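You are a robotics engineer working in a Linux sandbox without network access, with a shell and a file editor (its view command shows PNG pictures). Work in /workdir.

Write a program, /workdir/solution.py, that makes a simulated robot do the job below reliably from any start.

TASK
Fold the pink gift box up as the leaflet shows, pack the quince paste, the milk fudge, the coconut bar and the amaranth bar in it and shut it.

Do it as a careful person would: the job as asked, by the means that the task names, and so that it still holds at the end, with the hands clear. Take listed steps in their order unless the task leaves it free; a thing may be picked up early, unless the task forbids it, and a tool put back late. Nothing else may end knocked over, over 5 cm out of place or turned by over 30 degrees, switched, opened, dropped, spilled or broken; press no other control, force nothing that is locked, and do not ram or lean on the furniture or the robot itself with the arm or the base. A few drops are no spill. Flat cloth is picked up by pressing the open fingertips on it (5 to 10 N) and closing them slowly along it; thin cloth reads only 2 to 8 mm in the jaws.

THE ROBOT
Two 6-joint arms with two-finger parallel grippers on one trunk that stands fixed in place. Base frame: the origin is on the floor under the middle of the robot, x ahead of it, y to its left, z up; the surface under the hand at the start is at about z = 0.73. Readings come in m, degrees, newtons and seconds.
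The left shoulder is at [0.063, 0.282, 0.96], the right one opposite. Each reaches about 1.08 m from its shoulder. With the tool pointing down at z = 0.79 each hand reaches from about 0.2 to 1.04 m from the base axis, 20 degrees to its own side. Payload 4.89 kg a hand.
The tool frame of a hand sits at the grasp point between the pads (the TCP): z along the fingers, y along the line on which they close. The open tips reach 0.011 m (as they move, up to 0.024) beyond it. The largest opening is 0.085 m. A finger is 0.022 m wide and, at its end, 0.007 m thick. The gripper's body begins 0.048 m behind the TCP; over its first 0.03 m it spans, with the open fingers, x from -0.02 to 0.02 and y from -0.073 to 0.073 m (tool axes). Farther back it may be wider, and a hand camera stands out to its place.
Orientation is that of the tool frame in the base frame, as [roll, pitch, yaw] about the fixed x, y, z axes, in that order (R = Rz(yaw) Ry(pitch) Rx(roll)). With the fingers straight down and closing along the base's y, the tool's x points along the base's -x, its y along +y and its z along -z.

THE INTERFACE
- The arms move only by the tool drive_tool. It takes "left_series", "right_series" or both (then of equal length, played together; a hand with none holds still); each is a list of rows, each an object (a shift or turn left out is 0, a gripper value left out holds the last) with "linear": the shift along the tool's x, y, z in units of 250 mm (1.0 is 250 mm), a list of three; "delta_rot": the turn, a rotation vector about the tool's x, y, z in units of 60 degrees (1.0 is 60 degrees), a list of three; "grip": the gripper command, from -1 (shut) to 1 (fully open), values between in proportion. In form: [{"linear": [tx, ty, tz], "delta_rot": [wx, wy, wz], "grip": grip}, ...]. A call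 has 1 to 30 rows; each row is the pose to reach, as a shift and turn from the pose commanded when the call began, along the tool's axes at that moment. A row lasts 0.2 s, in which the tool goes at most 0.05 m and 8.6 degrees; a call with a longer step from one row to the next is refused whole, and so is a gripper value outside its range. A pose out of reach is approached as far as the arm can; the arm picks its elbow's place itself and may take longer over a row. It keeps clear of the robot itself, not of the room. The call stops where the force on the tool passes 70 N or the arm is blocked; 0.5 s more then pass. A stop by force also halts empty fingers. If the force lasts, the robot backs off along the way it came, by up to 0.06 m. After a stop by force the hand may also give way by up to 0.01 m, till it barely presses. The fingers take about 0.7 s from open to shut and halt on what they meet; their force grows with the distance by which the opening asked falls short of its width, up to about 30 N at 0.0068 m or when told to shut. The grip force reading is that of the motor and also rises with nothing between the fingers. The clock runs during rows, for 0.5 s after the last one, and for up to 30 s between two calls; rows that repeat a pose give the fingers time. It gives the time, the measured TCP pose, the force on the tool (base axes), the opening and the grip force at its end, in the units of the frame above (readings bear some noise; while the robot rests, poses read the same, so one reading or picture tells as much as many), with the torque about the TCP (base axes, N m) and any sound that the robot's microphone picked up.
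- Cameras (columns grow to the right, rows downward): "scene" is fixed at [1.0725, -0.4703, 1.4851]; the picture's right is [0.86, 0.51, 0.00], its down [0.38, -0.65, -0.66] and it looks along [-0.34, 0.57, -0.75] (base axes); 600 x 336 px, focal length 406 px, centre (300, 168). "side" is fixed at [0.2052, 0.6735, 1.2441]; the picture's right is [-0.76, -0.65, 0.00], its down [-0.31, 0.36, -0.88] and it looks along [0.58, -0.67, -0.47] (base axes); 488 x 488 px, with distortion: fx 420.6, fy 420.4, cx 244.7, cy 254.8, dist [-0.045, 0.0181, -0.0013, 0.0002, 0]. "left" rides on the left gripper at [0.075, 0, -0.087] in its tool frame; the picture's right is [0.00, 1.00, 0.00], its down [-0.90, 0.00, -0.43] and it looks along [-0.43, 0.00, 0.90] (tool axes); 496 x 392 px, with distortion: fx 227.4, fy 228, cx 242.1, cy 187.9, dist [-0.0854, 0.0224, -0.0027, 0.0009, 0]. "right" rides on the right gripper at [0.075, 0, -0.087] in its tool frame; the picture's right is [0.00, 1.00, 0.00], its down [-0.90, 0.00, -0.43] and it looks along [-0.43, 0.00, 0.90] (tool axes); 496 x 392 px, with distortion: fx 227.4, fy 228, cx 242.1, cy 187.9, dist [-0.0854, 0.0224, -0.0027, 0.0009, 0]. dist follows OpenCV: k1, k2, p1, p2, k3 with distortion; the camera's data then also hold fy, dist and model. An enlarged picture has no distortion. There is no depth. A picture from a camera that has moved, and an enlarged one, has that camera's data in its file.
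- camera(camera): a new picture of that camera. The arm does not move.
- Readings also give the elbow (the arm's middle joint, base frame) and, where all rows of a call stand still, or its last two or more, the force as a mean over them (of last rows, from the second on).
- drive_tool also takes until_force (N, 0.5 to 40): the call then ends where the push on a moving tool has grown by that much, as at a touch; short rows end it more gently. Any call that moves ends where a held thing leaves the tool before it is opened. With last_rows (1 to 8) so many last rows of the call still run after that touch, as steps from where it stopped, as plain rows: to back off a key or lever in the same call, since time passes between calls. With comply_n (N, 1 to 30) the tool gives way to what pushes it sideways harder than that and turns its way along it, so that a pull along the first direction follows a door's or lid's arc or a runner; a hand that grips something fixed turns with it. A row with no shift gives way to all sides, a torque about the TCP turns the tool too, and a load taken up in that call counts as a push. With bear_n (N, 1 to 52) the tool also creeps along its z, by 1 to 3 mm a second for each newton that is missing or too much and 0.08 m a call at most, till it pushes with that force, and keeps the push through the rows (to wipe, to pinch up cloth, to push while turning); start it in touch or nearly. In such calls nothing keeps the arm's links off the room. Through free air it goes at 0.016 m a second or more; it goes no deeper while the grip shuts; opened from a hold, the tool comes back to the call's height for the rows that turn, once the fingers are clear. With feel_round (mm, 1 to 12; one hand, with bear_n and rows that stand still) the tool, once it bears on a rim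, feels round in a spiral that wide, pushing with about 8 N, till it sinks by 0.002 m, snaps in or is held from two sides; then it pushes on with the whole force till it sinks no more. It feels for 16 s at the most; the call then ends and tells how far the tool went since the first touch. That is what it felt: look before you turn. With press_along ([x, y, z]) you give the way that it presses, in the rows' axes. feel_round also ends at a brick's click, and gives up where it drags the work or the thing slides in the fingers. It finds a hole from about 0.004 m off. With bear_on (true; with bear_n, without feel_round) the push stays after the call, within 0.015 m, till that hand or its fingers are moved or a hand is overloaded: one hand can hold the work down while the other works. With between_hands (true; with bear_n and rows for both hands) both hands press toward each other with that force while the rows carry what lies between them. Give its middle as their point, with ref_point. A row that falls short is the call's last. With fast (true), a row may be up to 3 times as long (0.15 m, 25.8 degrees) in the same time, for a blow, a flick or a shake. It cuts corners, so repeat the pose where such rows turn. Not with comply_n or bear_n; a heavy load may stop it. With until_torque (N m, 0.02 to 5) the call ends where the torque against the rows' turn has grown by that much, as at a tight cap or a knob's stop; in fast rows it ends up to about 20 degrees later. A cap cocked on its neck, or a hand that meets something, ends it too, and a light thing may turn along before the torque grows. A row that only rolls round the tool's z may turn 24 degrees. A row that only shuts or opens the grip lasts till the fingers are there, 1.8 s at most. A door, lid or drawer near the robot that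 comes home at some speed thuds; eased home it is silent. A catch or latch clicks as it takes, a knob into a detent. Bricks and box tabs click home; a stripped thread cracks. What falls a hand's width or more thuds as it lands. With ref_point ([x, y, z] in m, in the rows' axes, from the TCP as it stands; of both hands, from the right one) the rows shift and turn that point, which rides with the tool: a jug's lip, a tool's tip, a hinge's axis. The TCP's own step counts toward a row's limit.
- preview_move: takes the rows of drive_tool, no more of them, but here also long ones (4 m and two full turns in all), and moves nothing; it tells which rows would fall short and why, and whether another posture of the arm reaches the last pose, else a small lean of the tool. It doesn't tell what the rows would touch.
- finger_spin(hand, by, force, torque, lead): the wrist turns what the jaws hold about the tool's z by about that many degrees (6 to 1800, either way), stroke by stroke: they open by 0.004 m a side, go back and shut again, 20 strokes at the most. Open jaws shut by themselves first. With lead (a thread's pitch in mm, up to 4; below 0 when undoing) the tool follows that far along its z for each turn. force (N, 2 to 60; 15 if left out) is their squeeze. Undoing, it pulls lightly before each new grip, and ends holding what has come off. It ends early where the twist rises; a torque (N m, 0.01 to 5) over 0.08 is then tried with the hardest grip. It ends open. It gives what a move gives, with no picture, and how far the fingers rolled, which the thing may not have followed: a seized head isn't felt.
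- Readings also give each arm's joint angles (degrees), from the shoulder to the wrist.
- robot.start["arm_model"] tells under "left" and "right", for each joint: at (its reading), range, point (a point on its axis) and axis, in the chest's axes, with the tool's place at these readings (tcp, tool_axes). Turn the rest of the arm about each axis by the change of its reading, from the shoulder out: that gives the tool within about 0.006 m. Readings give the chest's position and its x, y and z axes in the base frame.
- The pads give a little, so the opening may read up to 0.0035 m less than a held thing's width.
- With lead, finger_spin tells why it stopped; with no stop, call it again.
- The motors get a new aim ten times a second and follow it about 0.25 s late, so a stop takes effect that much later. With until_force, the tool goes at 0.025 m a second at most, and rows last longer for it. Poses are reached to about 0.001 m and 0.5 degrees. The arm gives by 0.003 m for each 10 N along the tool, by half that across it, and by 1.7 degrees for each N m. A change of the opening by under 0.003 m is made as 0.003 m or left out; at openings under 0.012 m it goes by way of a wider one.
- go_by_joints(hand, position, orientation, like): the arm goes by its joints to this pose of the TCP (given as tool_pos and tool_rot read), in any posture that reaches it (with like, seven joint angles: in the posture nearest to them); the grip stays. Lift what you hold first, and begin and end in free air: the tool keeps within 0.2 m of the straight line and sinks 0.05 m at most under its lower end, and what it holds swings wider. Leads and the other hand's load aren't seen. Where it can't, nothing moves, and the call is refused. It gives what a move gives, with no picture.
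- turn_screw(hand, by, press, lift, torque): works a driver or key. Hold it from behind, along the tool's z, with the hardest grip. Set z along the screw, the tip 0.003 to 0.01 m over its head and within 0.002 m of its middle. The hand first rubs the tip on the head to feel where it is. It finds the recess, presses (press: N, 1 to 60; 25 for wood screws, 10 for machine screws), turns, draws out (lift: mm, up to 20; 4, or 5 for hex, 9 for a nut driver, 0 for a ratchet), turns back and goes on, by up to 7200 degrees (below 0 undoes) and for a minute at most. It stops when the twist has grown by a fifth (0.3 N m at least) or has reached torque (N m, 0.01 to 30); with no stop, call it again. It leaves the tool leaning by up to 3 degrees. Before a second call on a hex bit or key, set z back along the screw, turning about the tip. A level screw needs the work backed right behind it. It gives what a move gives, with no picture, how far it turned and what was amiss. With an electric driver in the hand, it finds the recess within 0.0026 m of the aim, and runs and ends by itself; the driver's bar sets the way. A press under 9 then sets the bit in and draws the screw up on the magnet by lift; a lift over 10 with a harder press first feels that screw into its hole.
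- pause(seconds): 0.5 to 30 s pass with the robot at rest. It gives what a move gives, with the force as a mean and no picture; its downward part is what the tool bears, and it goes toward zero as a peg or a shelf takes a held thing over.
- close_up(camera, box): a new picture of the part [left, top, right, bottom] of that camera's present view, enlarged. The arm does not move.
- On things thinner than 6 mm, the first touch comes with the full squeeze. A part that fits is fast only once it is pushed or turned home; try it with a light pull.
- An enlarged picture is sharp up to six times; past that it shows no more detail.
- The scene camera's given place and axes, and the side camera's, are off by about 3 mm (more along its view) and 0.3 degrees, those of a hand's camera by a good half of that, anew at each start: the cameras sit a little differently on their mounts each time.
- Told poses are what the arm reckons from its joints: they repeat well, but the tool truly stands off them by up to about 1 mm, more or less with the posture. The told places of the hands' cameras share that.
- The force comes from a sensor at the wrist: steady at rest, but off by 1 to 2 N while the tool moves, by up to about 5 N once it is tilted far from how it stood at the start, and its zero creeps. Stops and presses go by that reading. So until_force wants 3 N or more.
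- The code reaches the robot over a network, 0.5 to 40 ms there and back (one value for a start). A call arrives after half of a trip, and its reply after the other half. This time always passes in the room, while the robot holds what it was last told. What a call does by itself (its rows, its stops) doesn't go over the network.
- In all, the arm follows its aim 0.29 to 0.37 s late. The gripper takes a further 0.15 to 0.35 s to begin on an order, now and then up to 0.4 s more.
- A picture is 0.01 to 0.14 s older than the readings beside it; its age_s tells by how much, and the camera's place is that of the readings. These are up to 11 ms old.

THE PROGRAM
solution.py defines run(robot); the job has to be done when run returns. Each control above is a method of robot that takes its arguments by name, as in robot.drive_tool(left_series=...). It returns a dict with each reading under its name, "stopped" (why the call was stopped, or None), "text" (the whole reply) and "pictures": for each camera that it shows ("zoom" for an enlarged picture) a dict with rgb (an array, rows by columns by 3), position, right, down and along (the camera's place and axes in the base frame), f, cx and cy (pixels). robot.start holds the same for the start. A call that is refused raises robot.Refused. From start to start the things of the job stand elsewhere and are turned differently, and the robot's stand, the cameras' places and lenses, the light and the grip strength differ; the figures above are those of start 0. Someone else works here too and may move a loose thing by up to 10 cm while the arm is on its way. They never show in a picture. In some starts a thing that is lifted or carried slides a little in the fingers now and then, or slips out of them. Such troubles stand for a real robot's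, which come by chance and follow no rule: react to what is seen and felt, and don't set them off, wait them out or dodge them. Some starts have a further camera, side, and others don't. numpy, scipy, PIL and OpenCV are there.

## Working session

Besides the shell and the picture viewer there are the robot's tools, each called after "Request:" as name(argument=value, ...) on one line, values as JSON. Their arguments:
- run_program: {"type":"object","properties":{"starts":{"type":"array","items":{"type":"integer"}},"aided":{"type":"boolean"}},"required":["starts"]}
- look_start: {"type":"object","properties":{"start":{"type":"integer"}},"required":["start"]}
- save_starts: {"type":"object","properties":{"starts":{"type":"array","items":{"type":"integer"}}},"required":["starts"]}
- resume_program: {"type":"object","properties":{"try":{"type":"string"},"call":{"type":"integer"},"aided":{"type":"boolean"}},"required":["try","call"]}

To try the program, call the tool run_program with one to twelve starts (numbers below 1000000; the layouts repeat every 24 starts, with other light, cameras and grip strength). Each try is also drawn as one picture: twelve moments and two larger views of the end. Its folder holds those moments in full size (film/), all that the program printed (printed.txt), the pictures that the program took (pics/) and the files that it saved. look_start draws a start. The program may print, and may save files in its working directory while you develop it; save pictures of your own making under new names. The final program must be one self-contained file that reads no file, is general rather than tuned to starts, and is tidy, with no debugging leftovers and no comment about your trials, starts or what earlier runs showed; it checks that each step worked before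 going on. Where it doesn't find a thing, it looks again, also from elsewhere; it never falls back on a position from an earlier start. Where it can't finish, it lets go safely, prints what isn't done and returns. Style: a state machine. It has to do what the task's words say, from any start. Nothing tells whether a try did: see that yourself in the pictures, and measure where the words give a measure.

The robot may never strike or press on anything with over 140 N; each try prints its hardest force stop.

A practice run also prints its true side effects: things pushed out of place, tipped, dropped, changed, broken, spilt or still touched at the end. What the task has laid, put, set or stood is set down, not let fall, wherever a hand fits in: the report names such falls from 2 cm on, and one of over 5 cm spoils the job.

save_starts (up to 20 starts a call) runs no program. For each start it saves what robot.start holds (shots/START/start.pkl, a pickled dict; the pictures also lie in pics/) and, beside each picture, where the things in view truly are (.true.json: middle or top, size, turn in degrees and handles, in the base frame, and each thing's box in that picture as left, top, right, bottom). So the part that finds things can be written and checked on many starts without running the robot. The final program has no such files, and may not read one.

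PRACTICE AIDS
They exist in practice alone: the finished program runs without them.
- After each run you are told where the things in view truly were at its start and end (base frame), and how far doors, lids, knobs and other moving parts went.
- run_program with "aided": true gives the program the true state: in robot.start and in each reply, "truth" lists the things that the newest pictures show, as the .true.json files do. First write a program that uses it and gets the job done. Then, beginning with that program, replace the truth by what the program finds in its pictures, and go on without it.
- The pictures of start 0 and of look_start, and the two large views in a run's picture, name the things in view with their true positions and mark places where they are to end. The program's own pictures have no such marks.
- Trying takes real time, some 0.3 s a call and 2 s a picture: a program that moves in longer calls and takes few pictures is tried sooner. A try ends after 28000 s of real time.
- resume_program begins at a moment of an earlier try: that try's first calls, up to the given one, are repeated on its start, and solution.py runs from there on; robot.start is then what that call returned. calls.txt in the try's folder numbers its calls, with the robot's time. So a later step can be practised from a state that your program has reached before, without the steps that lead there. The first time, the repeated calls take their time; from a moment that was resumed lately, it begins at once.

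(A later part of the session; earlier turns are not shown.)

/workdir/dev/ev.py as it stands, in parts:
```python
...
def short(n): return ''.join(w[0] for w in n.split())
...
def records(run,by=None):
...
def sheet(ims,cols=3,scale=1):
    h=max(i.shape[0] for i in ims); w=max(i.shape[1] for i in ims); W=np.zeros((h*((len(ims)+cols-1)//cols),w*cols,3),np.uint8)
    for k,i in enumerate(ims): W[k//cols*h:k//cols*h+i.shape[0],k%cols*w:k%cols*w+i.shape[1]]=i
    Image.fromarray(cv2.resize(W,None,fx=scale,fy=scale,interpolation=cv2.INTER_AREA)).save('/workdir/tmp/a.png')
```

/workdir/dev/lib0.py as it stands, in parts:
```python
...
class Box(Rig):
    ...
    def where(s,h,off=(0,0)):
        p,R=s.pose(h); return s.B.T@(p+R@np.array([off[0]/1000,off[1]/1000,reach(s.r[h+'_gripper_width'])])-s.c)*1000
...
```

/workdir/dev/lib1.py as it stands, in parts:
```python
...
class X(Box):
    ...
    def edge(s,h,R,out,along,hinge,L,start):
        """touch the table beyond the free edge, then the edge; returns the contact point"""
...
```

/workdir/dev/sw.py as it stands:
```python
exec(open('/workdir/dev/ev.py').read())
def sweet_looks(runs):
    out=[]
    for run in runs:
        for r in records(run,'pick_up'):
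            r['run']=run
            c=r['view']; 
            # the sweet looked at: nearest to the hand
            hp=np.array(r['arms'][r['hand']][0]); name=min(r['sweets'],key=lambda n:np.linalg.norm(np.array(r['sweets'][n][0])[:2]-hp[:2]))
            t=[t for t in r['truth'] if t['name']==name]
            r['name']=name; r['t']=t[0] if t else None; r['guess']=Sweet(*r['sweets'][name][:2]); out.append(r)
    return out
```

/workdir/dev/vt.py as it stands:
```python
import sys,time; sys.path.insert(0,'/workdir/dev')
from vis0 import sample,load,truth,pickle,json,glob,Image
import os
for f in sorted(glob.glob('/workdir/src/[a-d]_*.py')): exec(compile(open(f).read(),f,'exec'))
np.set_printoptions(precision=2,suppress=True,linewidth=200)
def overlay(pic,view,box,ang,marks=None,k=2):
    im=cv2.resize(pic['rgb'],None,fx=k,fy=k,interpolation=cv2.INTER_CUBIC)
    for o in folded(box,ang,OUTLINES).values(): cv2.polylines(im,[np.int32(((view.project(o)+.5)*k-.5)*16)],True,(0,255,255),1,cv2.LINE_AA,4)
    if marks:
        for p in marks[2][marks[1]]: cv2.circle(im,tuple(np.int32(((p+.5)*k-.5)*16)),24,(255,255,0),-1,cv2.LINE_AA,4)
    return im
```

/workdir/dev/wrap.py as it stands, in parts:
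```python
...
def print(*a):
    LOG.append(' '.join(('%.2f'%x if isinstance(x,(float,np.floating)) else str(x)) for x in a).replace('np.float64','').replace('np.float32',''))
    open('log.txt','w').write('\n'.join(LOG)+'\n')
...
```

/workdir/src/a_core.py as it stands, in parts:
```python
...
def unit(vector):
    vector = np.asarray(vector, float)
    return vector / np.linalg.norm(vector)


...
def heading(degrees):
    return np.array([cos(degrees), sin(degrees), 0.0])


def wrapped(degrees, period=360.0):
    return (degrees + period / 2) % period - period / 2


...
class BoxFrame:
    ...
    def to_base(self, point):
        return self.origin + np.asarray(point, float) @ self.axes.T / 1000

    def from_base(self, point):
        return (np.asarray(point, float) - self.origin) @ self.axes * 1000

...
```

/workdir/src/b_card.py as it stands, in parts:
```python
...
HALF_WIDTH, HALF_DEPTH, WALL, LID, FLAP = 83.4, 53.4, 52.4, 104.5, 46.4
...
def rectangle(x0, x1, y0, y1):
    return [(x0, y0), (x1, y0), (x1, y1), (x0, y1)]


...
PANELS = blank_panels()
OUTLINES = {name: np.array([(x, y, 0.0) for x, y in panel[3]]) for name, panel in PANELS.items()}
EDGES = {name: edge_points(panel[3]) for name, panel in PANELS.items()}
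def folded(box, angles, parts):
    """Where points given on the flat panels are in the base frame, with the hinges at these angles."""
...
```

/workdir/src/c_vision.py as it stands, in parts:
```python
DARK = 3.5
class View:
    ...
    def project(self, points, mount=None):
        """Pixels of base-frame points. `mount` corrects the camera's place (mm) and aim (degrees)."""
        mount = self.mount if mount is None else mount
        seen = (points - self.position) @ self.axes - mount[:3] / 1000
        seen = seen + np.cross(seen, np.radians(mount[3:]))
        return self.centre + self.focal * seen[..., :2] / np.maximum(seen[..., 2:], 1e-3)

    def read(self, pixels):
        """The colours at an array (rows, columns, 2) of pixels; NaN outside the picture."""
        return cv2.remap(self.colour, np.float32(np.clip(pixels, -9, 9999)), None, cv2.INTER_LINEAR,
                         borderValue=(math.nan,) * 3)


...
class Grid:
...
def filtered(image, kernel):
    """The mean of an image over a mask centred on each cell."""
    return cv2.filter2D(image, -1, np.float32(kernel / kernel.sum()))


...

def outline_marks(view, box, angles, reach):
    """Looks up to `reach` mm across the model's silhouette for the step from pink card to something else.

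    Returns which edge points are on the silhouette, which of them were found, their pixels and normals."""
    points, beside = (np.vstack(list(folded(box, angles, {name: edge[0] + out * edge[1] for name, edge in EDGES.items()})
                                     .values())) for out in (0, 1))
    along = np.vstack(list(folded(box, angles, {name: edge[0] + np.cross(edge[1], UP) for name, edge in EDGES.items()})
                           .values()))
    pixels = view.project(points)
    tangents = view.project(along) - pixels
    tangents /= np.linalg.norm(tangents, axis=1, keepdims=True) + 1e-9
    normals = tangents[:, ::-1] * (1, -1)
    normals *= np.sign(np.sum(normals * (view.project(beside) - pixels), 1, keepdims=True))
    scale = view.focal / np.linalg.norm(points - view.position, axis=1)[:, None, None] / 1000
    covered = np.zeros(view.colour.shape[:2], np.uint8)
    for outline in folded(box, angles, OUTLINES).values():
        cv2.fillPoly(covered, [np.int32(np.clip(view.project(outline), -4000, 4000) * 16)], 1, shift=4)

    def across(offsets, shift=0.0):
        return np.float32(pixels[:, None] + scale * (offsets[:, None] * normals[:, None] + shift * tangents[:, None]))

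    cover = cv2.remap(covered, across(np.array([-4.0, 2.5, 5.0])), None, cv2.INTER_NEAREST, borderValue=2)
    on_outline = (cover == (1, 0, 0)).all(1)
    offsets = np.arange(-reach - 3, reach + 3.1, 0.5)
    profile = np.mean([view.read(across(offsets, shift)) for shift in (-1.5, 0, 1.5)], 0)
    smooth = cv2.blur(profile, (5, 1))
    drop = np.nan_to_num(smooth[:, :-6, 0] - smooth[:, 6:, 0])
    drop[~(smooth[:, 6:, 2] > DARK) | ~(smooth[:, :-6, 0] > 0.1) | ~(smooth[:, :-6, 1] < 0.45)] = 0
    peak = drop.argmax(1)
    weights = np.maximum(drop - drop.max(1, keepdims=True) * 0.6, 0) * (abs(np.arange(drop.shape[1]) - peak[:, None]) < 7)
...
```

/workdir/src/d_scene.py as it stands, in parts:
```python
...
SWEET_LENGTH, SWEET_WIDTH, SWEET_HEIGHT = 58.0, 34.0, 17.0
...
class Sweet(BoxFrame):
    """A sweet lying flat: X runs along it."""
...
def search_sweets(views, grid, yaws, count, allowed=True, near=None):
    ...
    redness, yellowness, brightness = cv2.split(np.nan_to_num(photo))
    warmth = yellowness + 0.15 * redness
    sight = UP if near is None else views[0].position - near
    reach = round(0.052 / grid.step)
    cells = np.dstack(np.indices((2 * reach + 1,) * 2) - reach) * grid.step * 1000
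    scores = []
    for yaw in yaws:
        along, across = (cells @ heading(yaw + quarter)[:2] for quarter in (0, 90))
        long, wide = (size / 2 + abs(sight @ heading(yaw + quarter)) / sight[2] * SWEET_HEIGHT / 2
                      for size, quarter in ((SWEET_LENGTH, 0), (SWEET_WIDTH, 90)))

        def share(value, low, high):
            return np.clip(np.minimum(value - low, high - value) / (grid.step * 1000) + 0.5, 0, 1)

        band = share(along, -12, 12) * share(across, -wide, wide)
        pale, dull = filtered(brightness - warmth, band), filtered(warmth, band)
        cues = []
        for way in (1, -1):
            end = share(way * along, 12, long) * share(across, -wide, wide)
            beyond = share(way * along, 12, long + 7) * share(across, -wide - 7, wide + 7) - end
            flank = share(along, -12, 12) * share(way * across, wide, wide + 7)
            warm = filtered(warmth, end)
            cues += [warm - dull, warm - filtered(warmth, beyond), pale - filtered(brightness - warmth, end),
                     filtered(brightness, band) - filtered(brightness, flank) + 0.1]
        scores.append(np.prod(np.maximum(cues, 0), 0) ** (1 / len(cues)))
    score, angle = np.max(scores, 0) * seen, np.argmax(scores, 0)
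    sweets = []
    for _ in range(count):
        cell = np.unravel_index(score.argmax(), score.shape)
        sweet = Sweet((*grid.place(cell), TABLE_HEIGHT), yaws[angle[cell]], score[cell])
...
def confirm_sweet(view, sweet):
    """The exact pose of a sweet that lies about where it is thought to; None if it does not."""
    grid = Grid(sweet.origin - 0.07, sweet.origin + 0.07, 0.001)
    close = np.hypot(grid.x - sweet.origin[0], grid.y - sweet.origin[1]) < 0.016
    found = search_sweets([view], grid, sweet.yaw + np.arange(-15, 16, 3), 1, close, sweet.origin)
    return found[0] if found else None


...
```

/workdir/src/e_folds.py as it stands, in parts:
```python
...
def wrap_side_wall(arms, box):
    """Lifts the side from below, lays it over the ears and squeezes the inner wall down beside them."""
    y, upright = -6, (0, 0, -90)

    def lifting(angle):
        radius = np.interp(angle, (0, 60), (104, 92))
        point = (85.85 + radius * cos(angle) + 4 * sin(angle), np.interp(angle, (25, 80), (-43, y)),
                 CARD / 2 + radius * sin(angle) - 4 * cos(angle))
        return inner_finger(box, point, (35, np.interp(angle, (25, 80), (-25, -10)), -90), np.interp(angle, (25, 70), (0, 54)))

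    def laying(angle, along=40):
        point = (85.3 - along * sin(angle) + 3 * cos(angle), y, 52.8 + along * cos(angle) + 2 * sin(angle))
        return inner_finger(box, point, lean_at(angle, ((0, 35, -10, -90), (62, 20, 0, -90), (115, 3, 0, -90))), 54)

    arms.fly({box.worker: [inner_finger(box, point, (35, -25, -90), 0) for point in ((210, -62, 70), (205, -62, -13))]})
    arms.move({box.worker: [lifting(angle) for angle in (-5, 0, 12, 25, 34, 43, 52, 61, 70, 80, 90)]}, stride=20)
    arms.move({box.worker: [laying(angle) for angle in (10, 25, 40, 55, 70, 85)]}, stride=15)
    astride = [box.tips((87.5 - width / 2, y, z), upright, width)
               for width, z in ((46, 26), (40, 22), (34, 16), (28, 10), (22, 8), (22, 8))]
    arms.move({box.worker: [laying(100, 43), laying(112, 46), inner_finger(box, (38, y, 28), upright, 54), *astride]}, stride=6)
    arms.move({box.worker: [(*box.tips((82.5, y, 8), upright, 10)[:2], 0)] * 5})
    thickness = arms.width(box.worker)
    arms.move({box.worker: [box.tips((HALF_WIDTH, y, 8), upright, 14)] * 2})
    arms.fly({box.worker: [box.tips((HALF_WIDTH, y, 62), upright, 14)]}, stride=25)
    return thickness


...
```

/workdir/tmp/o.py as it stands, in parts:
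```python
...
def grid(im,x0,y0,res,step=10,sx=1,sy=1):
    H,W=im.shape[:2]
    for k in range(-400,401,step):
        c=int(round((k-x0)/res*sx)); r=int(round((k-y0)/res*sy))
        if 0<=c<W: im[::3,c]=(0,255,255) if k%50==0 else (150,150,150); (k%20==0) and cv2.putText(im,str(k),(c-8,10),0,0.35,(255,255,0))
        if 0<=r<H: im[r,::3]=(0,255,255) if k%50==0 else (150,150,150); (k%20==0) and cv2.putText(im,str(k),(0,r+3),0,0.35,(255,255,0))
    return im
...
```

Request:
run_program(starts=[0,2], aided=true)

```text
start 0: the program ran to its end; ended at 195 s after 127 calls; force stops 0; side effects: sweet quince broken; sweet amaranth broken; sweet fudge broken; picture: runs/047_start0/film.png
truly, at the start (base frame, m): pink gift box middle [0.776, 0.06, 0.731], turned -116.0 degrees; quince paste middle [0.706, 0.416, 0.739], turned 152.0 degrees; pink gift box inside top [0.78, 0.058, 0.732], turned -116.0 degrees; milk fudge middle [0.698, -0.152, 0.739], turned 58.0 degrees; coconut bar middle [0.772, -0.17, 0.739], turned -116.0 degrees; amaranth bar middle [0.952, 0.301, 0.739], turned -13.0 degrees; pink gift box left front ear middle [0.752, 0.19, 0.731], turned to -0.0 degrees (shut 90.0, open 0.0); brass wing nut middle [0.84, 0.497, 0.83], turned -90.0 degrees; pink gift box left inner wall middle [0.849, 0.212, 0.731], turned to 0.0 degrees (shut 90.0, open 0.0); pink gift box left wall top middle [0.837, 0.187, 0.731], turned to 0.0 degrees (shut 90.0, open 0.0); pink gift box left outer wall middle [0.825, 0.161, 0.731], turned to 0.0 degrees (shut 90.0, open 0.0); pink gift box front wall middle [0.705, 0.095, 0.731], turned to 0.0 degrees (shut 90.0, open 0.0); mill bridge middle [0.84, 0.561, 0.819], turned -90.0 degrees;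 new grinding disc middle [0.92, 0.421, 0.742], turned -90.0 degrees; pink gift box left back ear middle [0.892, 0.122, 0.731], turned to 0.0 degrees (shut 90.0, open 0.0); pink gift box right inner wall middle [0.703, -0.091, 0.731], turned to -0.0 degrees (shut 90.0, open 0.0)
truly, at the end (base frame, m): pink gift box middle [0.778, 0.062, 0.731], turned -116.0 degrees; quince paste middle [0.707, 0.417, 0.739], turned 152.0 degrees; pink gift box inside top [0.781, 0.06, 0.732], turned -116.0 degrees; milk fudge middle [0.698, -0.152, 0.739], turned 58.0 degrees; coconut bar middle [0.773, -0.17, 0.739], turned -116.0 degrees; amaranth bar middle [0.952, 0.303, 0.739], turned -13.0 degrees; pink gift box right inner wall middle [0.704, -0.09, 0.731], turned to 0.0 degrees (shut 90.0, open 0.0); pink gift box right back ear middle [0.801, -0.068, 0.731], turned to 0.0 degrees (shut 90.0, open 0.0); pink gift box right wall top middle [0.716, -0.064, 0.731], turned to -0.0 degrees (shut 90.0, open 0.0); new grinding disc middle [0.92, 0.421, 0.742], turned -90.0 degrees; pink gift box left inner wall middle [0.851, 0.213, 0.731], turned to -0.0 degrees (shut 90.0, open 0.0); pink gift box right lid wing middle [0.879, -0.095, 0.731], turned to 0.0 degrees (shut 90.0, open 0.0); pink gift box right outer wall middle [0.729, -0.039, 0.731], turned to 0.0 degrees (shut 90.0, open 0.0); pink gift box left wall top middle [0.839, 0.188, 0.731], turned to 0.0 degrees (shut 90.0, open 0.0); brass wing nut middle [0.84, 0.497, 0.83], turned -90.0 degrees; pink gift box left back ear middle [0.894, 0.124, 0.731], turned to 0.0 degrees (shut 90.0, open 0.0)
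truly, parts that move: pink gift box left front ear turns from 90 (shut) to 0 (open) degrees: -0 at the start, -0 to -0 on the way, -0 at the end; pink gift box left inner wall turns from 90 (shut) to 0 (open) degrees: 0 at the start, 0 to 0 on the way, -0 at the end; pink gift box left wall top turns from 90 (shut) to 0 (open) degrees: 0 at the start, 0 to 0 on the way, 0 at the end; pink gift box left outer wall turns from 90 (shut) to 0 (open) degrees: 0 at the start, 0 to 0 on the way, 0 at the end; pink gift box front wall turns from 90 (shut) to 0 (open) degrees: 0 at the start, 0 to 0 on the way, 0 at the end; pink gift box left back ear turns from 90 (shut) to 0 (open) degrees: 0 at the start, 0 to 0 on the way, 0 at the end; pink gift box right inner wall turns from 90 (shut) to 0 (open) degrees: -0 at the start, -0 to -0 on the way, 0 at the end; pink gift box right wall top turns from 90 (shut) to 0 (open) degrees: -0 at the start, -0 to -0 on the way, -0 at the end

start 2: the program ran to its end; ended at 142 s after 95 calls; force stops 0; side effects: none; picture: runs/047_start2/film.png
truly, at the start (base frame, m): pink gift box middle [0.726, 0.099, 0.731], turned -85.0 degrees; quince paste middle [0.64, 0.437, 0.739], turned -162.0 degrees; pink gift box inside top [0.73, 0.1, 0.732], turned -85.0 degrees; milk fudge middle [0.842, -0.101, 0.739], turned 135.0 degrees; coconut bar middle [0.682, -0.167, 0.739], turned -63.0 degrees; amaranth bar middle [0.825, 0.292, 0.739], turned -125.0 degrees; pink gift box right front ear middle [0.657, -0.013, 0.731], turned to -0.0 degrees (shut 90.0, open 0.0); pink gift box right inner wall middle [0.739, -0.068, 0.731], turned to 0.0 degrees (shut 90.0, open 0.0); pink gift box right wall top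 middle [0.737, -0.041, 0.731], turned to 0.0 degrees (shut 90.0, open 0.0); pink gift box right outer wall middle [0.735, -0.012, 0.731], turned to -0.0 degrees (shut 90.0, open 0.0); pink gift box front wall middle [0.647, 0.093, 0.731], turned to 0.0 degrees (shut 90.0, open 0.0); pink gift box left front ear middle [0.64, 0.199, 0.731], turned to -0.0 degrees (shut 90.0, open 0.0); pink gift box right back ear middle [0.812, -0.001, 0.731], turned to 0.0 degrees (shut 90.0, open 0.0); pink gift box left inner wall middle [0.713, 0.267, 0.731], turned to 0.0 degrees (shut 90.0, open 0.0); pink gift box left wall top middle [0.715, 0.239, 0.731], turned to 0.0 degrees (shut 90.0, open 0.0); pink gift box left outer wall middle [0.717, 0.211, 0.731], turned to -0.0 degrees (shut 90.0, open 0.0)
truly, at the end (base frame, m): pink gift box middle [0.726, 0.099, 0.731], turned -85.0 degrees; quince paste middle [0.64, 0.436, 0.739], turned -162.0 degrees; pink gift box inside top [0.73, 0.1, 0.732], turned -85.0 degrees; milk fudge middle [0.842, -0.101, 0.739], turned 135.0 degrees; coconut bar middle [0.683, -0.167, 0.739], turned -63.0 degrees; amaranth bar middle [0.826, 0.292, 0.739], turned -125.0 degrees; pink gift box left back ear middle [0.795, 0.212, 0.731], turned to 0.0 degrees (shut 90.0, open 0.0); pink gift box left lid wing middle [0.878, 0.208, 0.731], turned to 0.0 degrees (shut 90.0, open 0.0); pink gift box left inner wall middle [0.713, 0.267, 0.731], turned to 0.0 degrees (shut 90.0, open 0.0); pink gift box right inner wall middle [0.739, -0.068, 0.731], turned to 0.0 degrees (shut 90.0, open 0.0); pink gift box left wall top middle [0.715, 0.239, 0.731], turned to 0.0 degrees (shut 90.0, open 0.0); new grinding disc middle [0.87, 0.421, 0.742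], turned -90.0 degrees; pink gift box left outer wall middle [0.717, 0.211, 0.731], turned to -0.0 degrees (shut 90.0, open 0.0); pink gift box right wall top middle [0.737, -0.041, 0.731], turned to 0.0 degrees (shut 90.0, open 0.0); brass wing nut middle [0.79, 0.497, 0.83], turned -90.0 degrees; pink gift box right front ear middle [0.657, -0.013, 0.731], turned to -0.0 degrees (shut 90.0, open 0.0)
truly, parts that move: pink gift box right front ear turns from 90 (shut) to 0 (open) degrees: -0 at the start, -0 to -0 on the way, -0 at the end; pink gift box right inner wall turns from 90 (shut) to 0 (open) degrees: 0 at the start, 0 to 0 on the way, 0 at the end; pink gift box right wall top turns from 90 (shut) to 0 (open) degrees: 0 at the start, 0 to 0 on the way, 0 at the end; pink gift box right outer wall turns from 90 (shut) to 0 (open) degrees: -0 at the start, -0 to -0 on the way, -0 at the end; pink gift box front wall turns from 90 (shut) to 0 (open) degrees: 0 at the start, 0 to 0 on the way, 0 at the end; pink gift box left front ear turns from 90 (shut) to 0 (open) degrees: -0 at the start, -0 to -0 on the way, -0 at the end; pink gift box right back ear turns from 90 (shut) to 0 (open) degrees: 0 at the start, 0 to 0 on the way, 0 at the end; pink gift box left inner wall turns from 90 (shut) to 0 (open) degrees: 0 at the start, 0 to 0 on the way, 0 at the end
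```

```bash
cd /workdir; cat runs/047_start0/log.txt runs/047_start2/log.txt | sed 's/array//g; s/\[0.058, 0.034, 0.017\]/S/g' | cut -c1-330
```

```text
quince paste 60:60.4/0.0>60.4/0.1 57:57.8/0.4>57.8/1.1 54:53.1/1.9>53.1/1.6 51:51.5/2.4>51.5/3.6 48:49.2/4.9>49.2/4.6 45:46.9/7.6>46.9/8.0 42:44.9/7.7>44.9/6.7 30:36.0/15.0>34.0/12.8
    (([-0.,  1., 26.]), S, 33.7, 12.6) (([-0.,  1., 27.]), S, 33.7, 12.4) (([-0.,  1., 27.]), S, 33.7, 12.8)
    {'name': 'quince paste', 'centre': [0.707, 0.417, 0.739], 'size': S, 'yaw': 152.0, 'tilt': 0, 'foot_top_z': [0.73, 0.747]}
milk fudge 60:60.4/0.0>60.4/0.0 57:57.8/1.0>57.8/0.8 54:56.1/5.0>56.1/5.1 51:54.1/11.2>54.1/11.8 48:52.1/12.8>52.1/12.6 45:49.5/17.1>49.5/16.8 42:46.9/15.7>46.9/16.5 30:43.2/25.2>41.6/25.4
    (([ 0.,  0., 26.]), S, 41.3, 23.9) (([ 0.,  0., 26.]), S, 41.3, 24.4) (([ 0.,  0., 26.]), S, 41.3, 23.5)
    {'name': 'milk fudge', 'centre': [0.698, -0.152, 0.739], 'size': S, 'yaw': 58.0, 'tilt': 0, 'foot_top_z': [0.73, 0.747]}
coconut bar 60:60.4/0.1>60.4/0.1 57:58.1/0.6>58.1/0.4 54:58.1/13.6>58.1/13.3 51:58.1/29.2>58.1/28.4 48:58.1/28.5>58.1/28.3 45:58.1/28.6>58.1/28.8 42:58.1/29.0>58.1/28.8 30:58.1/27.7>58.1/28.8
    (([ 0.,  0., 28.]), S, 58.1, 28.9) (([ 0.,  0., 28.]), S, 58.1, 28.7) (([ 0.,  0., 28.]), S, 58.1, 28.6)
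    {'name': 'coconut bar', 'centre': [0.773, -0.17, 0.739], 'size': S, 'yaw': -116.0, 'tilt': 0, 'foot_top_z': [0.73, 0.747]}
amaranth bar 60:60.4/0.1>60.4/0.0 57:57.8/0.9>57.8/1.0 54:56.1/5.1>56.1/4.9 51:54.5/12.4>54.5/12.7 48:52.5/16.1>52.5/16.5 45:49.5/14.6>49.5/14.8 42:47.5/17.3>47.5/17.4 30:45.9/24.2>45.9/24.5
    (([-0.,  2., 27.]), S, 44.6, 25.0) (([-0.,  2., 27.]), S, 44.6, 24.6) (([-0.,  2., 27.]), S, 44.6, 25.1)
    {'name': 'amaranth bar', 'centre': [0.952, 0.303, 0.739], 'size': S, 'yaw': -13.0, 'tilt': 0, 'foot_top_z': [0.73, 0.747]}
[195s #127] end
quince paste 58:58.3/0.1>58.3/0.0 55:54.9/1.3>54.9/0.8 52:52.4/2.2>52.4/1.9 49:49.9/4.2>49.9/4.3
    (([ 0.,  1., 28.]), S, 49.6, 3.7) (([ 0.,  1., 28.]), S, 49.6, 3.8) (([ 0.,  1., 28.]), S, 49.6, 3.5)
    {'name': 'quince paste', 'centre': [0.64, 0.436, 0.739], 'size': S, 'yaw': -162.0, 'tilt': 0, 'foot_top_z': [0.73, 0.747]}
milk fudge 58:58.3/0.1>58.3/0.0 55:56.4/3.3>56.4/2.6 52:54.2/9.2>54.2/10.3 49:53.3/16.5>53.3/15.8
    (([ 0.,  0., 28.]), S, 53.3, 16.3) (([ 0.,  0., 28.]), S, 53.3, 15.7) (([ 0.,  0., 28.]), S, 53.3, 15.8)
    {'name': 'milk fudge', 'centre': [0.842, -0.101, 0.739], 'size': S, 'yaw': 135.0, 'tilt': 0, 'foot_top_z': [0.73, 0.747]}
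coconut bar 58:58.3/0.0>58.3/0.0 55:58.0/9.3>58.0/9.6 52:58.0/20.0>58.0/19.9 49:58.0/34.1>58.0/33.6
    (([ 0.,  0., 28.]), S, 58.0, 33.7) (([ 0.,  0., 28.]), S, 58.0, 33.8) (([ 0.,  0., 28.]), S, 58.0, 34.4)
    {'name': 'coconut bar', 'centre': [0.683, -0.167, 0.739], 'size': S, 'yaw': -63.0, 'tilt': 0, 'foot_top_z': [0.73, 0.747]}
amaranth bar 58:58.3/0.1>58.3/0.1 55:56.4/2.4>56.4/3.5 52:54.9/10.6>54.9/10.7 49:54.2/17.7>54.2/17.9
    (([ 0.,  0., 28.]), S, 54.2, 17.1) (([ 0.,  0., 28.]), S, 54.2, 18.0) (([ 0.,  0., 28.]), S, 54.2, 17.3)
    {'name': 'amaranth bar', 'centre': [0.826, 0.292, 0.739], 'size': S, 'yaw': -125.0, 'tilt': 0, 'foot_top_z': [0.73, 0.747]}
[142s #95] end
```

```bash
cd /workdir; python3 - <<'E'
s=open('src/e_folds.py').read()
s=s.replace("np.interp(angle, (25, 80), (-43, y)),","np.interp(angle, (52, 90), (-41, y)),")
s=s.replace("for point in ((210, -62, 70), (205, -62, -13))]","for point in ((212, -41, 70), (207, -41, -13))]")
open('src/e_folds.py','w').write(s)
s=open('src/d_scene.py').read()
old=s[s.index("        long, wide = (size / 2"):s.index("            warm = filtered(warmth, end)")]
new='''        skew, side_skew = (sight @ heading(yaw + quarter) / sight[2] * SWEET_HEIGHT / 2 for quarter in (0, 90))
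        long, wide = SWEET_LENGTH / 2 + abs(skew), SWEET_WIDTH / 2 + abs(side_skew)

        def share(value, low, high):
            return np.clip(np.minimum(value - low, high - value) / (grid.step * 1000) + 0.5, 0, 1)

        band = share(along + skew, -12, 12) * share(across, -wide, wide)
        pale, dull = filtered(brightness - warmth, band), filtered(warmth, band)
        cues = []
        for way in (1, -1):
            end = share(way * along, 12 - way * skew, long) * share(across, -wide, wide)
            beyond = share(way * along, 12 - way * skew, long + 7) * share(across, -wide - 7, wide + 7) - end
            flank = share(along + skew, -12, 12) * share(way * across, wide, wide + 7)
'''
s=s.replace(old,new)
open('src/d_scene.py','w').write(s)
E
python3 - <<'E'
exec(open('/workdir/dev/sw.py').read())
L=sweet_looks(['runs/045_start0','runs/045_start1','runs/045_start2','runs/045_start12','runs/045_start17'])+sweet_looks(['runs/045_start3'])[:2]
o=[]
for r in L:
    f=confirm_sweet(r['view'],r['guess']); t=r['t']
    o.append(f"{r['run'][14:]}/{r['n']} {r['name'][:3]} "+str(f and t and (Sweet(t['centre'],t['yaw']).from_base(f.origin)[:2].round().tolist(),round(wrapped(f.yaw-t['yaw'],180)),round(float(f.score),2))))
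print('; '.join(o))
print(len(records('runs/045_start3','pick_up')))
E
sed -n 18,27p runs/045_start3/calls.txt
```

```text
0/22 mil ([0.0, 0.0], -1, 0.63); 0/25 mil ([1.0, -1.0], -1, 0.53); 0/42 coc ([-0.0, 1.0], -1, 0.94); 0/45 coc ([-0.0, 1.0], -1, 0.85); 0/62 ama ([1.0, 1.0], -2, 0.48); 0/65 ama None; 0/76 ama ([0.0, -1.0], 1, 0.55); 0/79 ama ([0.0, -1.0], -2, 0.55); 0/269 qui ([-1.0, -0.0], 1, 0.58); 0/272 qui ([-0.0, -1.0], 1, 0.54); 1/22 mil ([-0.0, 3.0], -1, 0.63); 1/25 mil ([-0.0, 4.0], -1, 0.6); 1/42 coc ([1.0, 0.0], 1, 0.86); 1/45 coc ([1.0, 0.0], 1, 0.57); 1/62 ama ([-3.0, -0.0], -1, 0.58); 1/65 ama ([-3.0, 1.0], 2, 0.55); 2/22 mil ([1.0, -1.0], 0, 0.67); 2/25 mil ([1.0, -1.0], 0, 0.58); 2/42 coc ([-0.0, -0.0], 0, 0.81); 2/45 coc ([0.0, 1.0], -3, 0.5); 2/62 ama ([0.0, 3.0], -1, 0.54); 2/65 ama ([0.0, 3.0], -1, 0.5); 2/257 qui ([-0.0, 2.0], 0, 0.63); 2/260 qui ([-1.0, 3.0], 3, 0.42); 12/22 qui ([-1.0, -1.0], -1, 0.54); 12/25 qui ([0.0, 0.0], -1, 0.5); 12/43 mil ([-1.0, -1.0], 1, 0.56); 12/46 mil ([-0.0, -0.0], -2, 0.42); 17/22 qui ([-0.0, -1.0], 1, 0.51); 17/25 qui ([-1.0, -2.0], 1, 0.43); 17/39 qui ([-0.0, -1.0], 0, 0.51); 17/42 qui ([-1.0, -2.0], 0, 0.43); 17/60 mil ([-1.0, -1.0], -1, 0.61); 17/63 mil ([-1.0, -1.0], -1, 0.44); 17/229 qui ([1.0, 1.0], 2, 0.71); 17/232 qui None; 17/243 qui ([-0.0, 1.0], 2, 0.63); 17/246 qui ([1.0, 2.0], -1, 0.6); 17/260 qui ([0.0, 0.0], 0, 0.53); 17/263 qui ([0.0, -1.0], 0, 0.52); 17/277 qui ([-1.0, -1.0], 0, 0.52); 17/280 qui ([-1.0, -2.0], 0, 0.5); 3/22 mil ([-1.0, 1.0], -1, 0.41); 3/25 mil None
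32
18 19.8 s drive_tool
19 22.2 s drive_tool
20 23.1 s drive_tool
21 24.1 s pause
22 24.1 s close_up
23 25.4 s drive_tool
24 26.5 s pause
25 26.5 s close_up
26 28.0 s drive_tool
27 30.2 s drive_tool
```

```bash
cd /workdir; python3 - <<'E'
exec(open('/workdir/dev/sw.py').read())
L=sweet_looks(['runs/045_start3'])[:2]+sweet_looks(['runs/045_start1'])[:2]
ims=[]
for r in L:
    im=r['pic']['rgb'].copy(); t=r['t']; s=Sweet((*t['centre'][:2],t['centre'][2]-.0085),t['yaw'])
    for z in (0,17): cv2.polylines(im,[np.int32(r['view'].project(s.to_base([(x,y,z) for x,y in rectangle(-29,29,-17,17)]))*16)],True,(0,255,255),1,cv2.LINE_AA,4)
    ims.append(im)
    v=r['view']; print([v.read(v.project(s.to_base([[(x,y,17)]])))[0,0].round(2) for x,y in ((0,14),(22,0),(-22,0),(42,0),(-42,0),(0,28),(0,-28))])
sheet(ims,4,.66)
E
```

```text
[array([0.21, 0.45, 4.48], dtype=float32), array([0.36, 0.67, 4.36], dtype=float32), array([0.22, 0.45, 4.83], dtype=float32), array([0.35, 0.28, 4.21], dtype=float32), array([-0.08,  0.19,  4.46], dtype=float32), array([-0.1 ,  0.21,  4.29], dtype=float32), array([0.37, 0.31, 4.52], dtype=float32)]
[array([0.17, 0.4 , 4.69], dtype=float32), array([0.28, 0.52, 4.6 ], dtype=float32), array([0.11, 0.25, 5.33], dtype=float32), array([0.34, 0.28, 4.18], dtype=float32), array([-0.1 ,  0.2 ,  4.42], dtype=float32), array([-0.07,  0.21,  4.41], dtype=float32), array([0.37, 0.3 , 4.52], dtype=float32)]
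[array([0.07, 0.21, 5.03], dtype=float32), array([0.37, 0.63, 4.36], dtype=float32), array([0.39, 0.64, 4.4 ], dtype=float32), array([-0.13,  0.08,  4.32], dtype=float32), array([-0.18,  0.06,  4.3 ], dtype=float32), array([-0.23,  0.04,  4.33], dtype=float32), array([-0.19,  0.06,  4.05], dtype=float32)]
[array([0.07, 0.21, 4.92], dtype=float32), array([0.37, 0.64, 4.41], dtype=float32), array([0.38, 0.66, 4.43], dtype=float32), array([-0.16,  0.07,  4.4 ], dtype=float32), array([-0.16,  0.1 ,  4.39], dtype=float32), array([-0.19,  0.06,  4.42], dtype=float32), array([-0.12,  0.13,  3.71], dtype=float32)]
```

View /workdir/tmp/a.png

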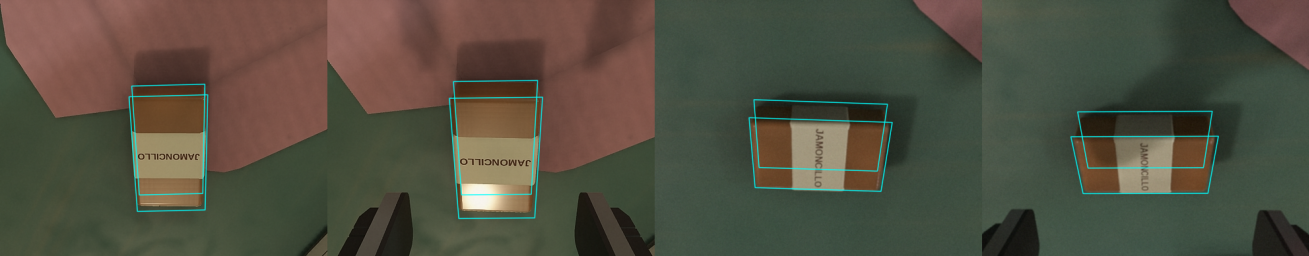

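```bash
cd /workdir; python3 - <<'E'
s=open('src/d_scene.py').read()
old=s[s.index("        band = share(along + skew"):s.index("            warm = filtered(warmth, end)")]
new='''        top = share(along + skew, -SWEET_LENGTH / 2, SWEET_LENGTH / 2) * share(across + side_skew, -SWEET_WIDTH / 2, SWEET_WIDTH / 2)
        around = share(along, -long - 7, long + 7) * share(across, -wide - 7, wide + 7) - share(along, -long, long) * share(across, -wide, wide)
        middle = share(along + skew, -12, 12)
        band = top * middle
        pale, dull = filtered(brightness - warmth, band), filtered(warmth, band)
        cues = []
        for way in (1, -1):
            end, beyond = (part * share(way * (along + skew), 12, 99) for part in (top, around))
            flank = around * middle * (way * across > 0)
'''
s=s.replace(old,new)
open('src/d_scene.py','w').write(s)
E
cat > dev/swt.py <<'E'
exec(open('/workdir/dev/sw.py').read())
L=sweet_looks(sys.argv[1:]); E=[]
for r in L:
    f=confirm_sweet(r['view'],r['guess']); t=r['t']
    if not t: continue
    if not f: print(r['run'],r['n'],r['name'],None, 'moved' if np.linalg.norm(r['guess'].origin[:2]-t['centre'][:2])>.015 else 'THERE'); continue
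    e=Sweet(t['centre'],t['yaw']).from_base(f.origin)[:2]; E.append((*e,wrapped(f.yaw-t['yaw'],180),f.score))
    if np.abs(e).max()>2.6 or f.score<.33: print(r['run'],r['n'],r['name'],np.array(E[-1]))
E=np.array(E); print(len(E),'rms',np.sqrt((E**2).mean(0)),'max',np.abs(E).max(0),'min score',E[:,3].min())
E
python3 dev/swt.py runs/045_start{0,1,2,12,17} runs/041_start9 runs/043_start9
```

```text
runs/045_start0 65 amaranth bar None moved
runs/045_start1 65 amaranth bar [-3.03  0.89  2.    0.55]
runs/045_start2 260 quince paste [ 0.07 -9.49  0.    0.4 ]
runs/045_start12 46 milk fudge [ 0.11 -3.6  -5.    0.4 ]
runs/045_start17 232 quince paste None moved
runs/045_start17 246 quince paste [  0.4  -10.04   5.     0.56]
runs/043_start9 284 quince paste [-1.04 11.35  5.    0.37]
50 rms [0.82 2.74 1.82 0.61] max [ 3.03 11.35  5.    1.06] min score 0.3744601011276245
```

```bash
cd /workdir; python3 - <<'E'
s=open('src/d_scene.py').read()
old=s[s.index("        top = share(along + skew"):s.index("            warm = filtered(warmth, end)")]
new='''        band = share(along + skew, -12, 12) * share(across, -wide, wide)
        pale, dull = filtered(brightness - warmth, band), filtered(warmth, band)
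        cues = []
        for way in (1, -1):
            end = share(way * along, 12 - way * skew, long) * share(across, -wide, wide)
            beyond = share(way * along, 12 - way * skew, long + 7) * share(across, -wide - 7, wide + 7) - end
            flank = share(along + skew, -12, 12) * share(way * across, wide, wide + 7)
'''
s=s.replace(old,new)
open('src/d_scene.py','w').write(s)
E
python3 dev/swt.py runs/045_start{0,1,2,12,17} runs/041_start9 runs/043_start9 | tail -1
cat > dev/ex.py <<'E'
exec(open('/workdir/dev/ev.py').read())
def exams(*runs):
    out=[]
    for run in runs:
        for r in records(run,'examine'): r['run']=run; out.append(r)
    return out
E
python3 - <<'E'
exec(open('/workdir/dev/ex.py').read())
L=exams('runs/045_start0'); ims=[]
for r in L:
    c=r['view'].colour; pink=(c[...,0]>0.1)&(c[...,1]<0.45)&(c[...,2]>DARK); dark=~(c[...,2]>DARK)
    im=r['pic']['rgb'].copy(); im[pink]=im[pink]*0.6+np.array([100,0,100])*.9; im[dark]=(0,0,90)
    cv2.putText(im,f"{r['n']}",(5,20),0,.7,(255,255,0),2); ims.append(cv2.resize(im,(320,250)))
print([r['pic']['rgb'].shape for r in L])
sheet(ims,4)
E
```

```text
50 rms [0.87 1.43 1.23 0.59] max [3.03 4.   3.   0.95] min score 0.3811950981616974
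[(388, 496, 3), (388, 496, 3), (388, 496, 3), (388, 496, 3), (388, 496, 3), (388, 496, 3), (388, 496, 3), (388, 496, 3), (388, 496, 3), (388, 496, 3), (388, 496, 3)]
```

View /workdir/tmp/a.png

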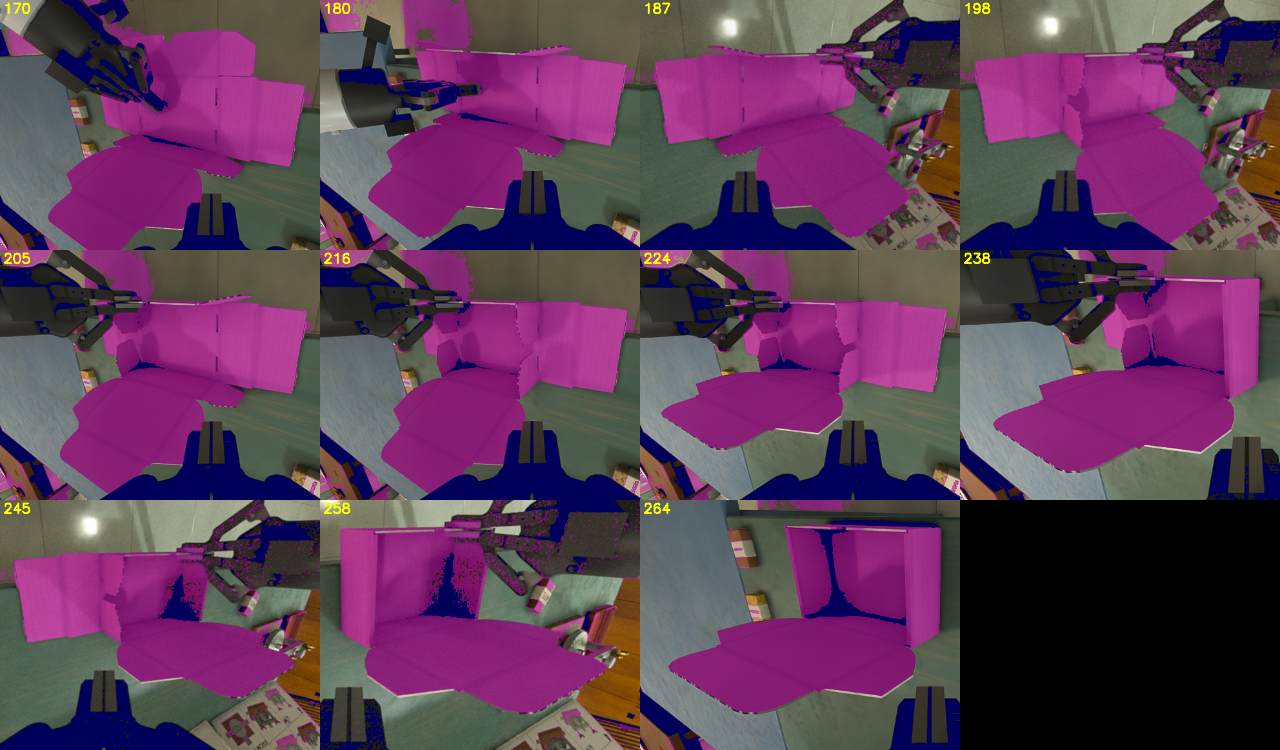

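```bash
cd /workdir; python3 - <<'E'
s=open('src/c_vision.py').read()
s=s.replace('''    covered = np.zeros(view.colour.shape[:2], np.uint8)
    for outline in folded(box, angles, OUTLINES).values():
        cv2.fillPoly(covered, [np.int32(np.clip(view.project(outline), -4000, 4000) * 16)], 1, shift=4)

''','''
''')
s=s.replace("cover = cv2.remap(covered, across(","cover = cv2.remap(coverage(view, box, angles), across(")
s=s.replace('''def outline_marks(''','''def coverage(view, box, angles):
    """The pixels in which the camera would see card."""
    covered = np.zeros(view.colour.shape[:2], np.uint8)
    for outline in folded(box, angles, OUTLINES).values():
        cv2.fillPoly(covered, [np.int32(np.clip(view.project(outline), -4000, 4000) * 16)], 1, shift=4)
    return covered


def card_votes(view, box, angles):
    """For each pixel: 1 if it has the card's tint, -1 if it has another, 0 if it is too dark to tell."""
    redness, yellowness, brightness = cv2.split(view.colour)
    sample = (coverage(view, box, angles) > 0) & (brightness > DARK) & (redness > 0.1)
    pink = np.median(view.colour[sample], 0) if sample.any() else (1.0, 0.0)
    return np.where((redness > 0.6 * pink[0]) & (yellowness < pink[1] + 0.17), 1, -1) * (brightness > DARK)


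def likeliest(views, box, angles, settings):
    """The setting of some hinges under which the box's shape covers the pink in the views best."""
    votes = [card_votes(view, box, angles) for view in views]
    return max(settings, key=lambda setting: sum(np.sum(vote * coverage(view, box, {**angles, **setting}))
                                                 for view, vote in zip(views, votes)))


def ear_angle(view, box, angles, name):
    """An ear stands against other card, so its angle is found from the contrast along its cut edge."""
    points, outward = EDGES[name]
    upper = (abs(points[:, 0]) > HALF_WIDTH + 8) & (abs(points[:, 1]) > 75)

    def contrast(angle):
        pixels = view.project(folded(box, {**angles, name: angle}, {name: points[upper]})[name])
        normal = unit(pixels[-1] - pixels[0])[::-1] * (1, -1)
        profile = view.read(pixels[:, None] + np.arange(-4, 5)[:, None] * normal)[..., 2]
        return np.median(np.nan_to_num(np.ptp(profile, axis=1)))

    return max(range(-24, 125, 3), key=contrast)


def outline_marks(''')
open('src/c_vision.py','w').write(s)
E
cat > dev/ext.py <<'E'
exec(open('/workdir/dev/ex.py').read())
L=exams(*sys.argv[1:])
for r in L:
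    v=r['view']; A=dict(r['tang']); b=r['b']; h=r['hand']; o=[]
    for k in list(A):
        if k not in PANELS: print('?',k)
    guess={**{k:(round(x/15)*15) for k,x in A.items()}}
    for name in ('back wall','lid','front wall','flap',h+' wing'):
        m=likeliest([v],b,guess,[{name:a} for a in range(-25,125,5)])[name]
        o.append(f"{short(name)} {m}/{A.get(name,0):.0f}{'' if name in r['seen'] else '?'}")
    for name in (h+' front ear',h+' back ear'):
        o.append(f"{short(name)} {ear_angle(v,b,guess,name)}/{A.get(name,0):.0f}{'' if name in r['seen'] else '?'}")
    W=[h+' outer wall',h+' wall top',h+' inner wall']
    m=likeliest([v],b,guess,[dict(zip(W,x)) for x in ((0,0,0),(30,50,0),(52,50,55),(90,90,90))])
    print(r['run'][5:],r['n'],' '.join(o),list(m.values()),[round(A.get(n,0)) for n in W])
E
python3 dev/ext.py runs/045_start0 runs/045_start17 runs/043_start9 runs/044_start9
```

```text
045_start0 170 bw 85/83 l -25/-16 fw 0/-0 f -25/0? lw -25/0? lfe 3/0 lbe -21/0? [0, 0, 0] [0, 0, 0]
045_start0 180 bw 80/83 l -25/-16 fw 90/87 f -25/0? lw -25/0? lfe -12/0? lbe -21/0? [0, 0, 0] [0, 0, 0]
045_start0 187 bw 80/82 l -5/-16 fw 120/90 f 25/0? rw 20/0? rfe -12/-12 rbe -6/-13? [0, 0, 0] [0, 0, 0]
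045_start0 198 bw 75/76 l -15/-16 fw 120/90 f 5/0? rw 15/0? rfe 96/92 rbe 90/87 [0, 0, 0] [0, 0, 0]
045_start0 205 bw 75/76 l -15/-16 fw 100/90 f 0/0? lw 15/0? lfe -12/-12 lbe -12/-13? [0, 0, 0] [0, 0, 0]
045_start0 216 bw 75/76 l -15/-16 fw 95/90 f -10/0? lw 15/0? lfe 99/93 lbe 87/88 [0, 0, 0] [0, 0, 0]
045_start0 224 bw 90/87 l -5/1 fw 95/90 f -10/0? lw -5/0? lfe 96/93 lbe 90/88? [0, 0, 0] [0, 0, 0]
045_start0 238 bw 90/87 l 0/1 fw 95/90 f -10/0? lw -5/0? lfe 108/90 lbe 108/88? [90, 90, 90] [0, 0, 90]
045_start0 245 bw 90/87 l 0/1 fw 90/90 f -10/0? rw -5/0? rfe 99/92 rbe 90/87? [0, 0, 0] [0, 0, 0]
045_start0 258 bw 90/89 l 0/1 fw 90/90 f 5/0? rw 5/0? rfe 111/90 rbe 111/87? [90, 90, 90] [0, 0, 0]
045_start0 264 bw 90/89? l 0/1? fw 85/90? f 5/1 lw 5/0 lfe 108/90? lbe 108/90 [90, 90, 90] [90, 91, 90]
045_start17 129 bw 85/83 l -25/-16 fw -5/-0 f -25/0? lw -25/0? lfe -3/0? lbe -21/0? [0, 0, 0] [0, 0, 0]
045_start17 139 bw 85/83 l -25/-16 fw 90/87 f -25/0? lw -25/0? lfe -15/0? lbe -24/0? [0, 0, 0] [0, 0, 0]
045_start17 146 bw 85/82 l -25/-16 fw 115/90 f -25/0? rw -25/0? rfe -12/-13 rbe -21/-13? [0, 0, 0] [0, 0, 0]
045_start17 157 bw 75/77 l -15/-16 fw 120/90 f 15/0? rw 15/0? rfe 99/92 rbe 90/87 [0, 0, 0] [0, 0, 0]
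045_start17 164 bw 75/77 l -15/-16 fw 100/90 f -10/0? lw 10/0? lfe -12/-13 lbe -6/-13? [0, 0, 0] [0, 0, 0]
045_start17 175 bw 75/77 l -15/-16 fw 95/90 f 15/0? lw 10/0? lfe 96/94 lbe 93/90 [0, 0, 0] [0, 0, 0]
045_start17 183 bw 90/87 l 0/2 fw 95/90 f -5/0? lw -5/0? lfe 93/94 lbe 90/90? [0, 0, 0] [0, 0, 0]
045_start17 198 bw 80/82 l 5/1 fw 90/86 f 15/0? lw 15/0? lfe 108/89 lbe 93/90? [30, 50, 0] [0, 0, 0]
045_start17 205 bw 80/82 l 10/1 fw 90/88 f 25/0? rw 15/0? rfe 105/91 rbe 90/86? [0, 0, 0] [0, 0, 0]
045_start17 218 bw 85/84 l -10/1 fw 90/88 f -25/0? rw -25/0? rfe -6/89 rbe 3/86? [52, 50, 55] [0, 0, 0]
045_start17 224 bw 85/84? l -10/1? fw 90/88? f -25/0? lw -20/0 lfe 93/89? lbe 96/89 [0, 0, 0] [28, 49, 0]
043_start9 183 bw 85/83 l -25/-17 fw 0/0 f -25/-0? rw -25/0? rfe -3/0? rbe -15/0? [0, 0, 0] [0, 0, 0]
043_start9 193 bw 80/82 l -5/-17 fw 90/88 f 30/-0? rw 20/0? rfe -18/0? rbe -6/0? [0, 0, 0] [0, 0, 0]
043_start9 200 bw 80/82 l -5/-17 fw 90/90 f 30/-0? lw 20/0? lfe -18/-17 lbe -3/-12? [0, 0, 0] [0, 0, 0]
043_start9 211 bw 75/77 l -15/-17 fw 120/90 f 0/-0? lw 15/0? lfe 99/93 lbe 90/88 [0, 0, 0] [0, 0, 0]
043_start9 218 bw 75/77 l -15/-17 fw 90/90 f 0/-0? rw 20/0? rfe -21/-17 rbe -12/-12? [0, 0, 0] [0, 0, 0]
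043_start9 229 bw 75/76 l -15/-17 fw 95/90 f -5/-0? rw 15/0? rfe 96/93 rbe 87/88 [0, 0, 0] [0, 0, 0]
043_start9 237 bw 85/86 l -5/1 fw 95/90 f -15/-0? rw -10/0? rfe 96/93 rbe 84/88? [0, 0, 0] [0, 0, 0]
043_start9 250 bw 90/87 l -5/1 fw 90/90 f -10/-0? rw -5/0? rfe 105/90 rbe 108/88? [90, 90, 90] [0, 0, 88]
043_start9 257 bw 90/87 l 0/1 fw 90/90 f -5/-0? lw -5/0? lfe 96/93 lbe 90/88? [0, 0, 0] [0, 0, 0]
043_start9 270 bw 90/89 l 0/1 fw 90/90 f 5/-0? lw 5/0? lfe 111/90 lbe 108/88? [90, 90, 90] [0, 0, 0]
043_start9 276 bw 90/89? l 0/1? fw 90/90? f 0/1 rw 0/0 rfe 105/90? rbe 105/90 [90, 90, 90] [90, 92, 88]
043_start9 350 bw 90/89? l 0/1 fw 100/90? f 0/1 rw 0/0 rfe 114/90 rbe 105/90 [90, 90, 90] [90, 92, 88]
043_start9 359 bw 90/90 l 0/-0 fw 90/90? f 5/0 lw 35/81 lfe 120/90? lbe 111/90? [90, 90, 90] [90, 91, 89]
043_start9 370 bw 90/90 l 0/-1 fw 100/90? f 0/1 rw 35/84 rfe 114/90? rbe 105/90? [90, 90, 90] [90, 92, 88]
043_start9 380 bw 90/90 l 5/0 fw 90/90? f 60/1? lw 35/81 lfe 114/90? lbe 111/90 [90, 90, 90] [90, 91, 88]
043_start9 391 bw 120/90? l 65/0? fw 80/90? f 50/1? lw 35/88 lfe 114/90? lbe 117/90? [90, 90, 90] [90, 91, 88]
044_start9 415 bw 115/0? l -25/0? fw 90/0? f -25/0? lw -25/89 lfe -24/0? lbe -24/0? [90, 90, 90] [90, 91, 88]
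```

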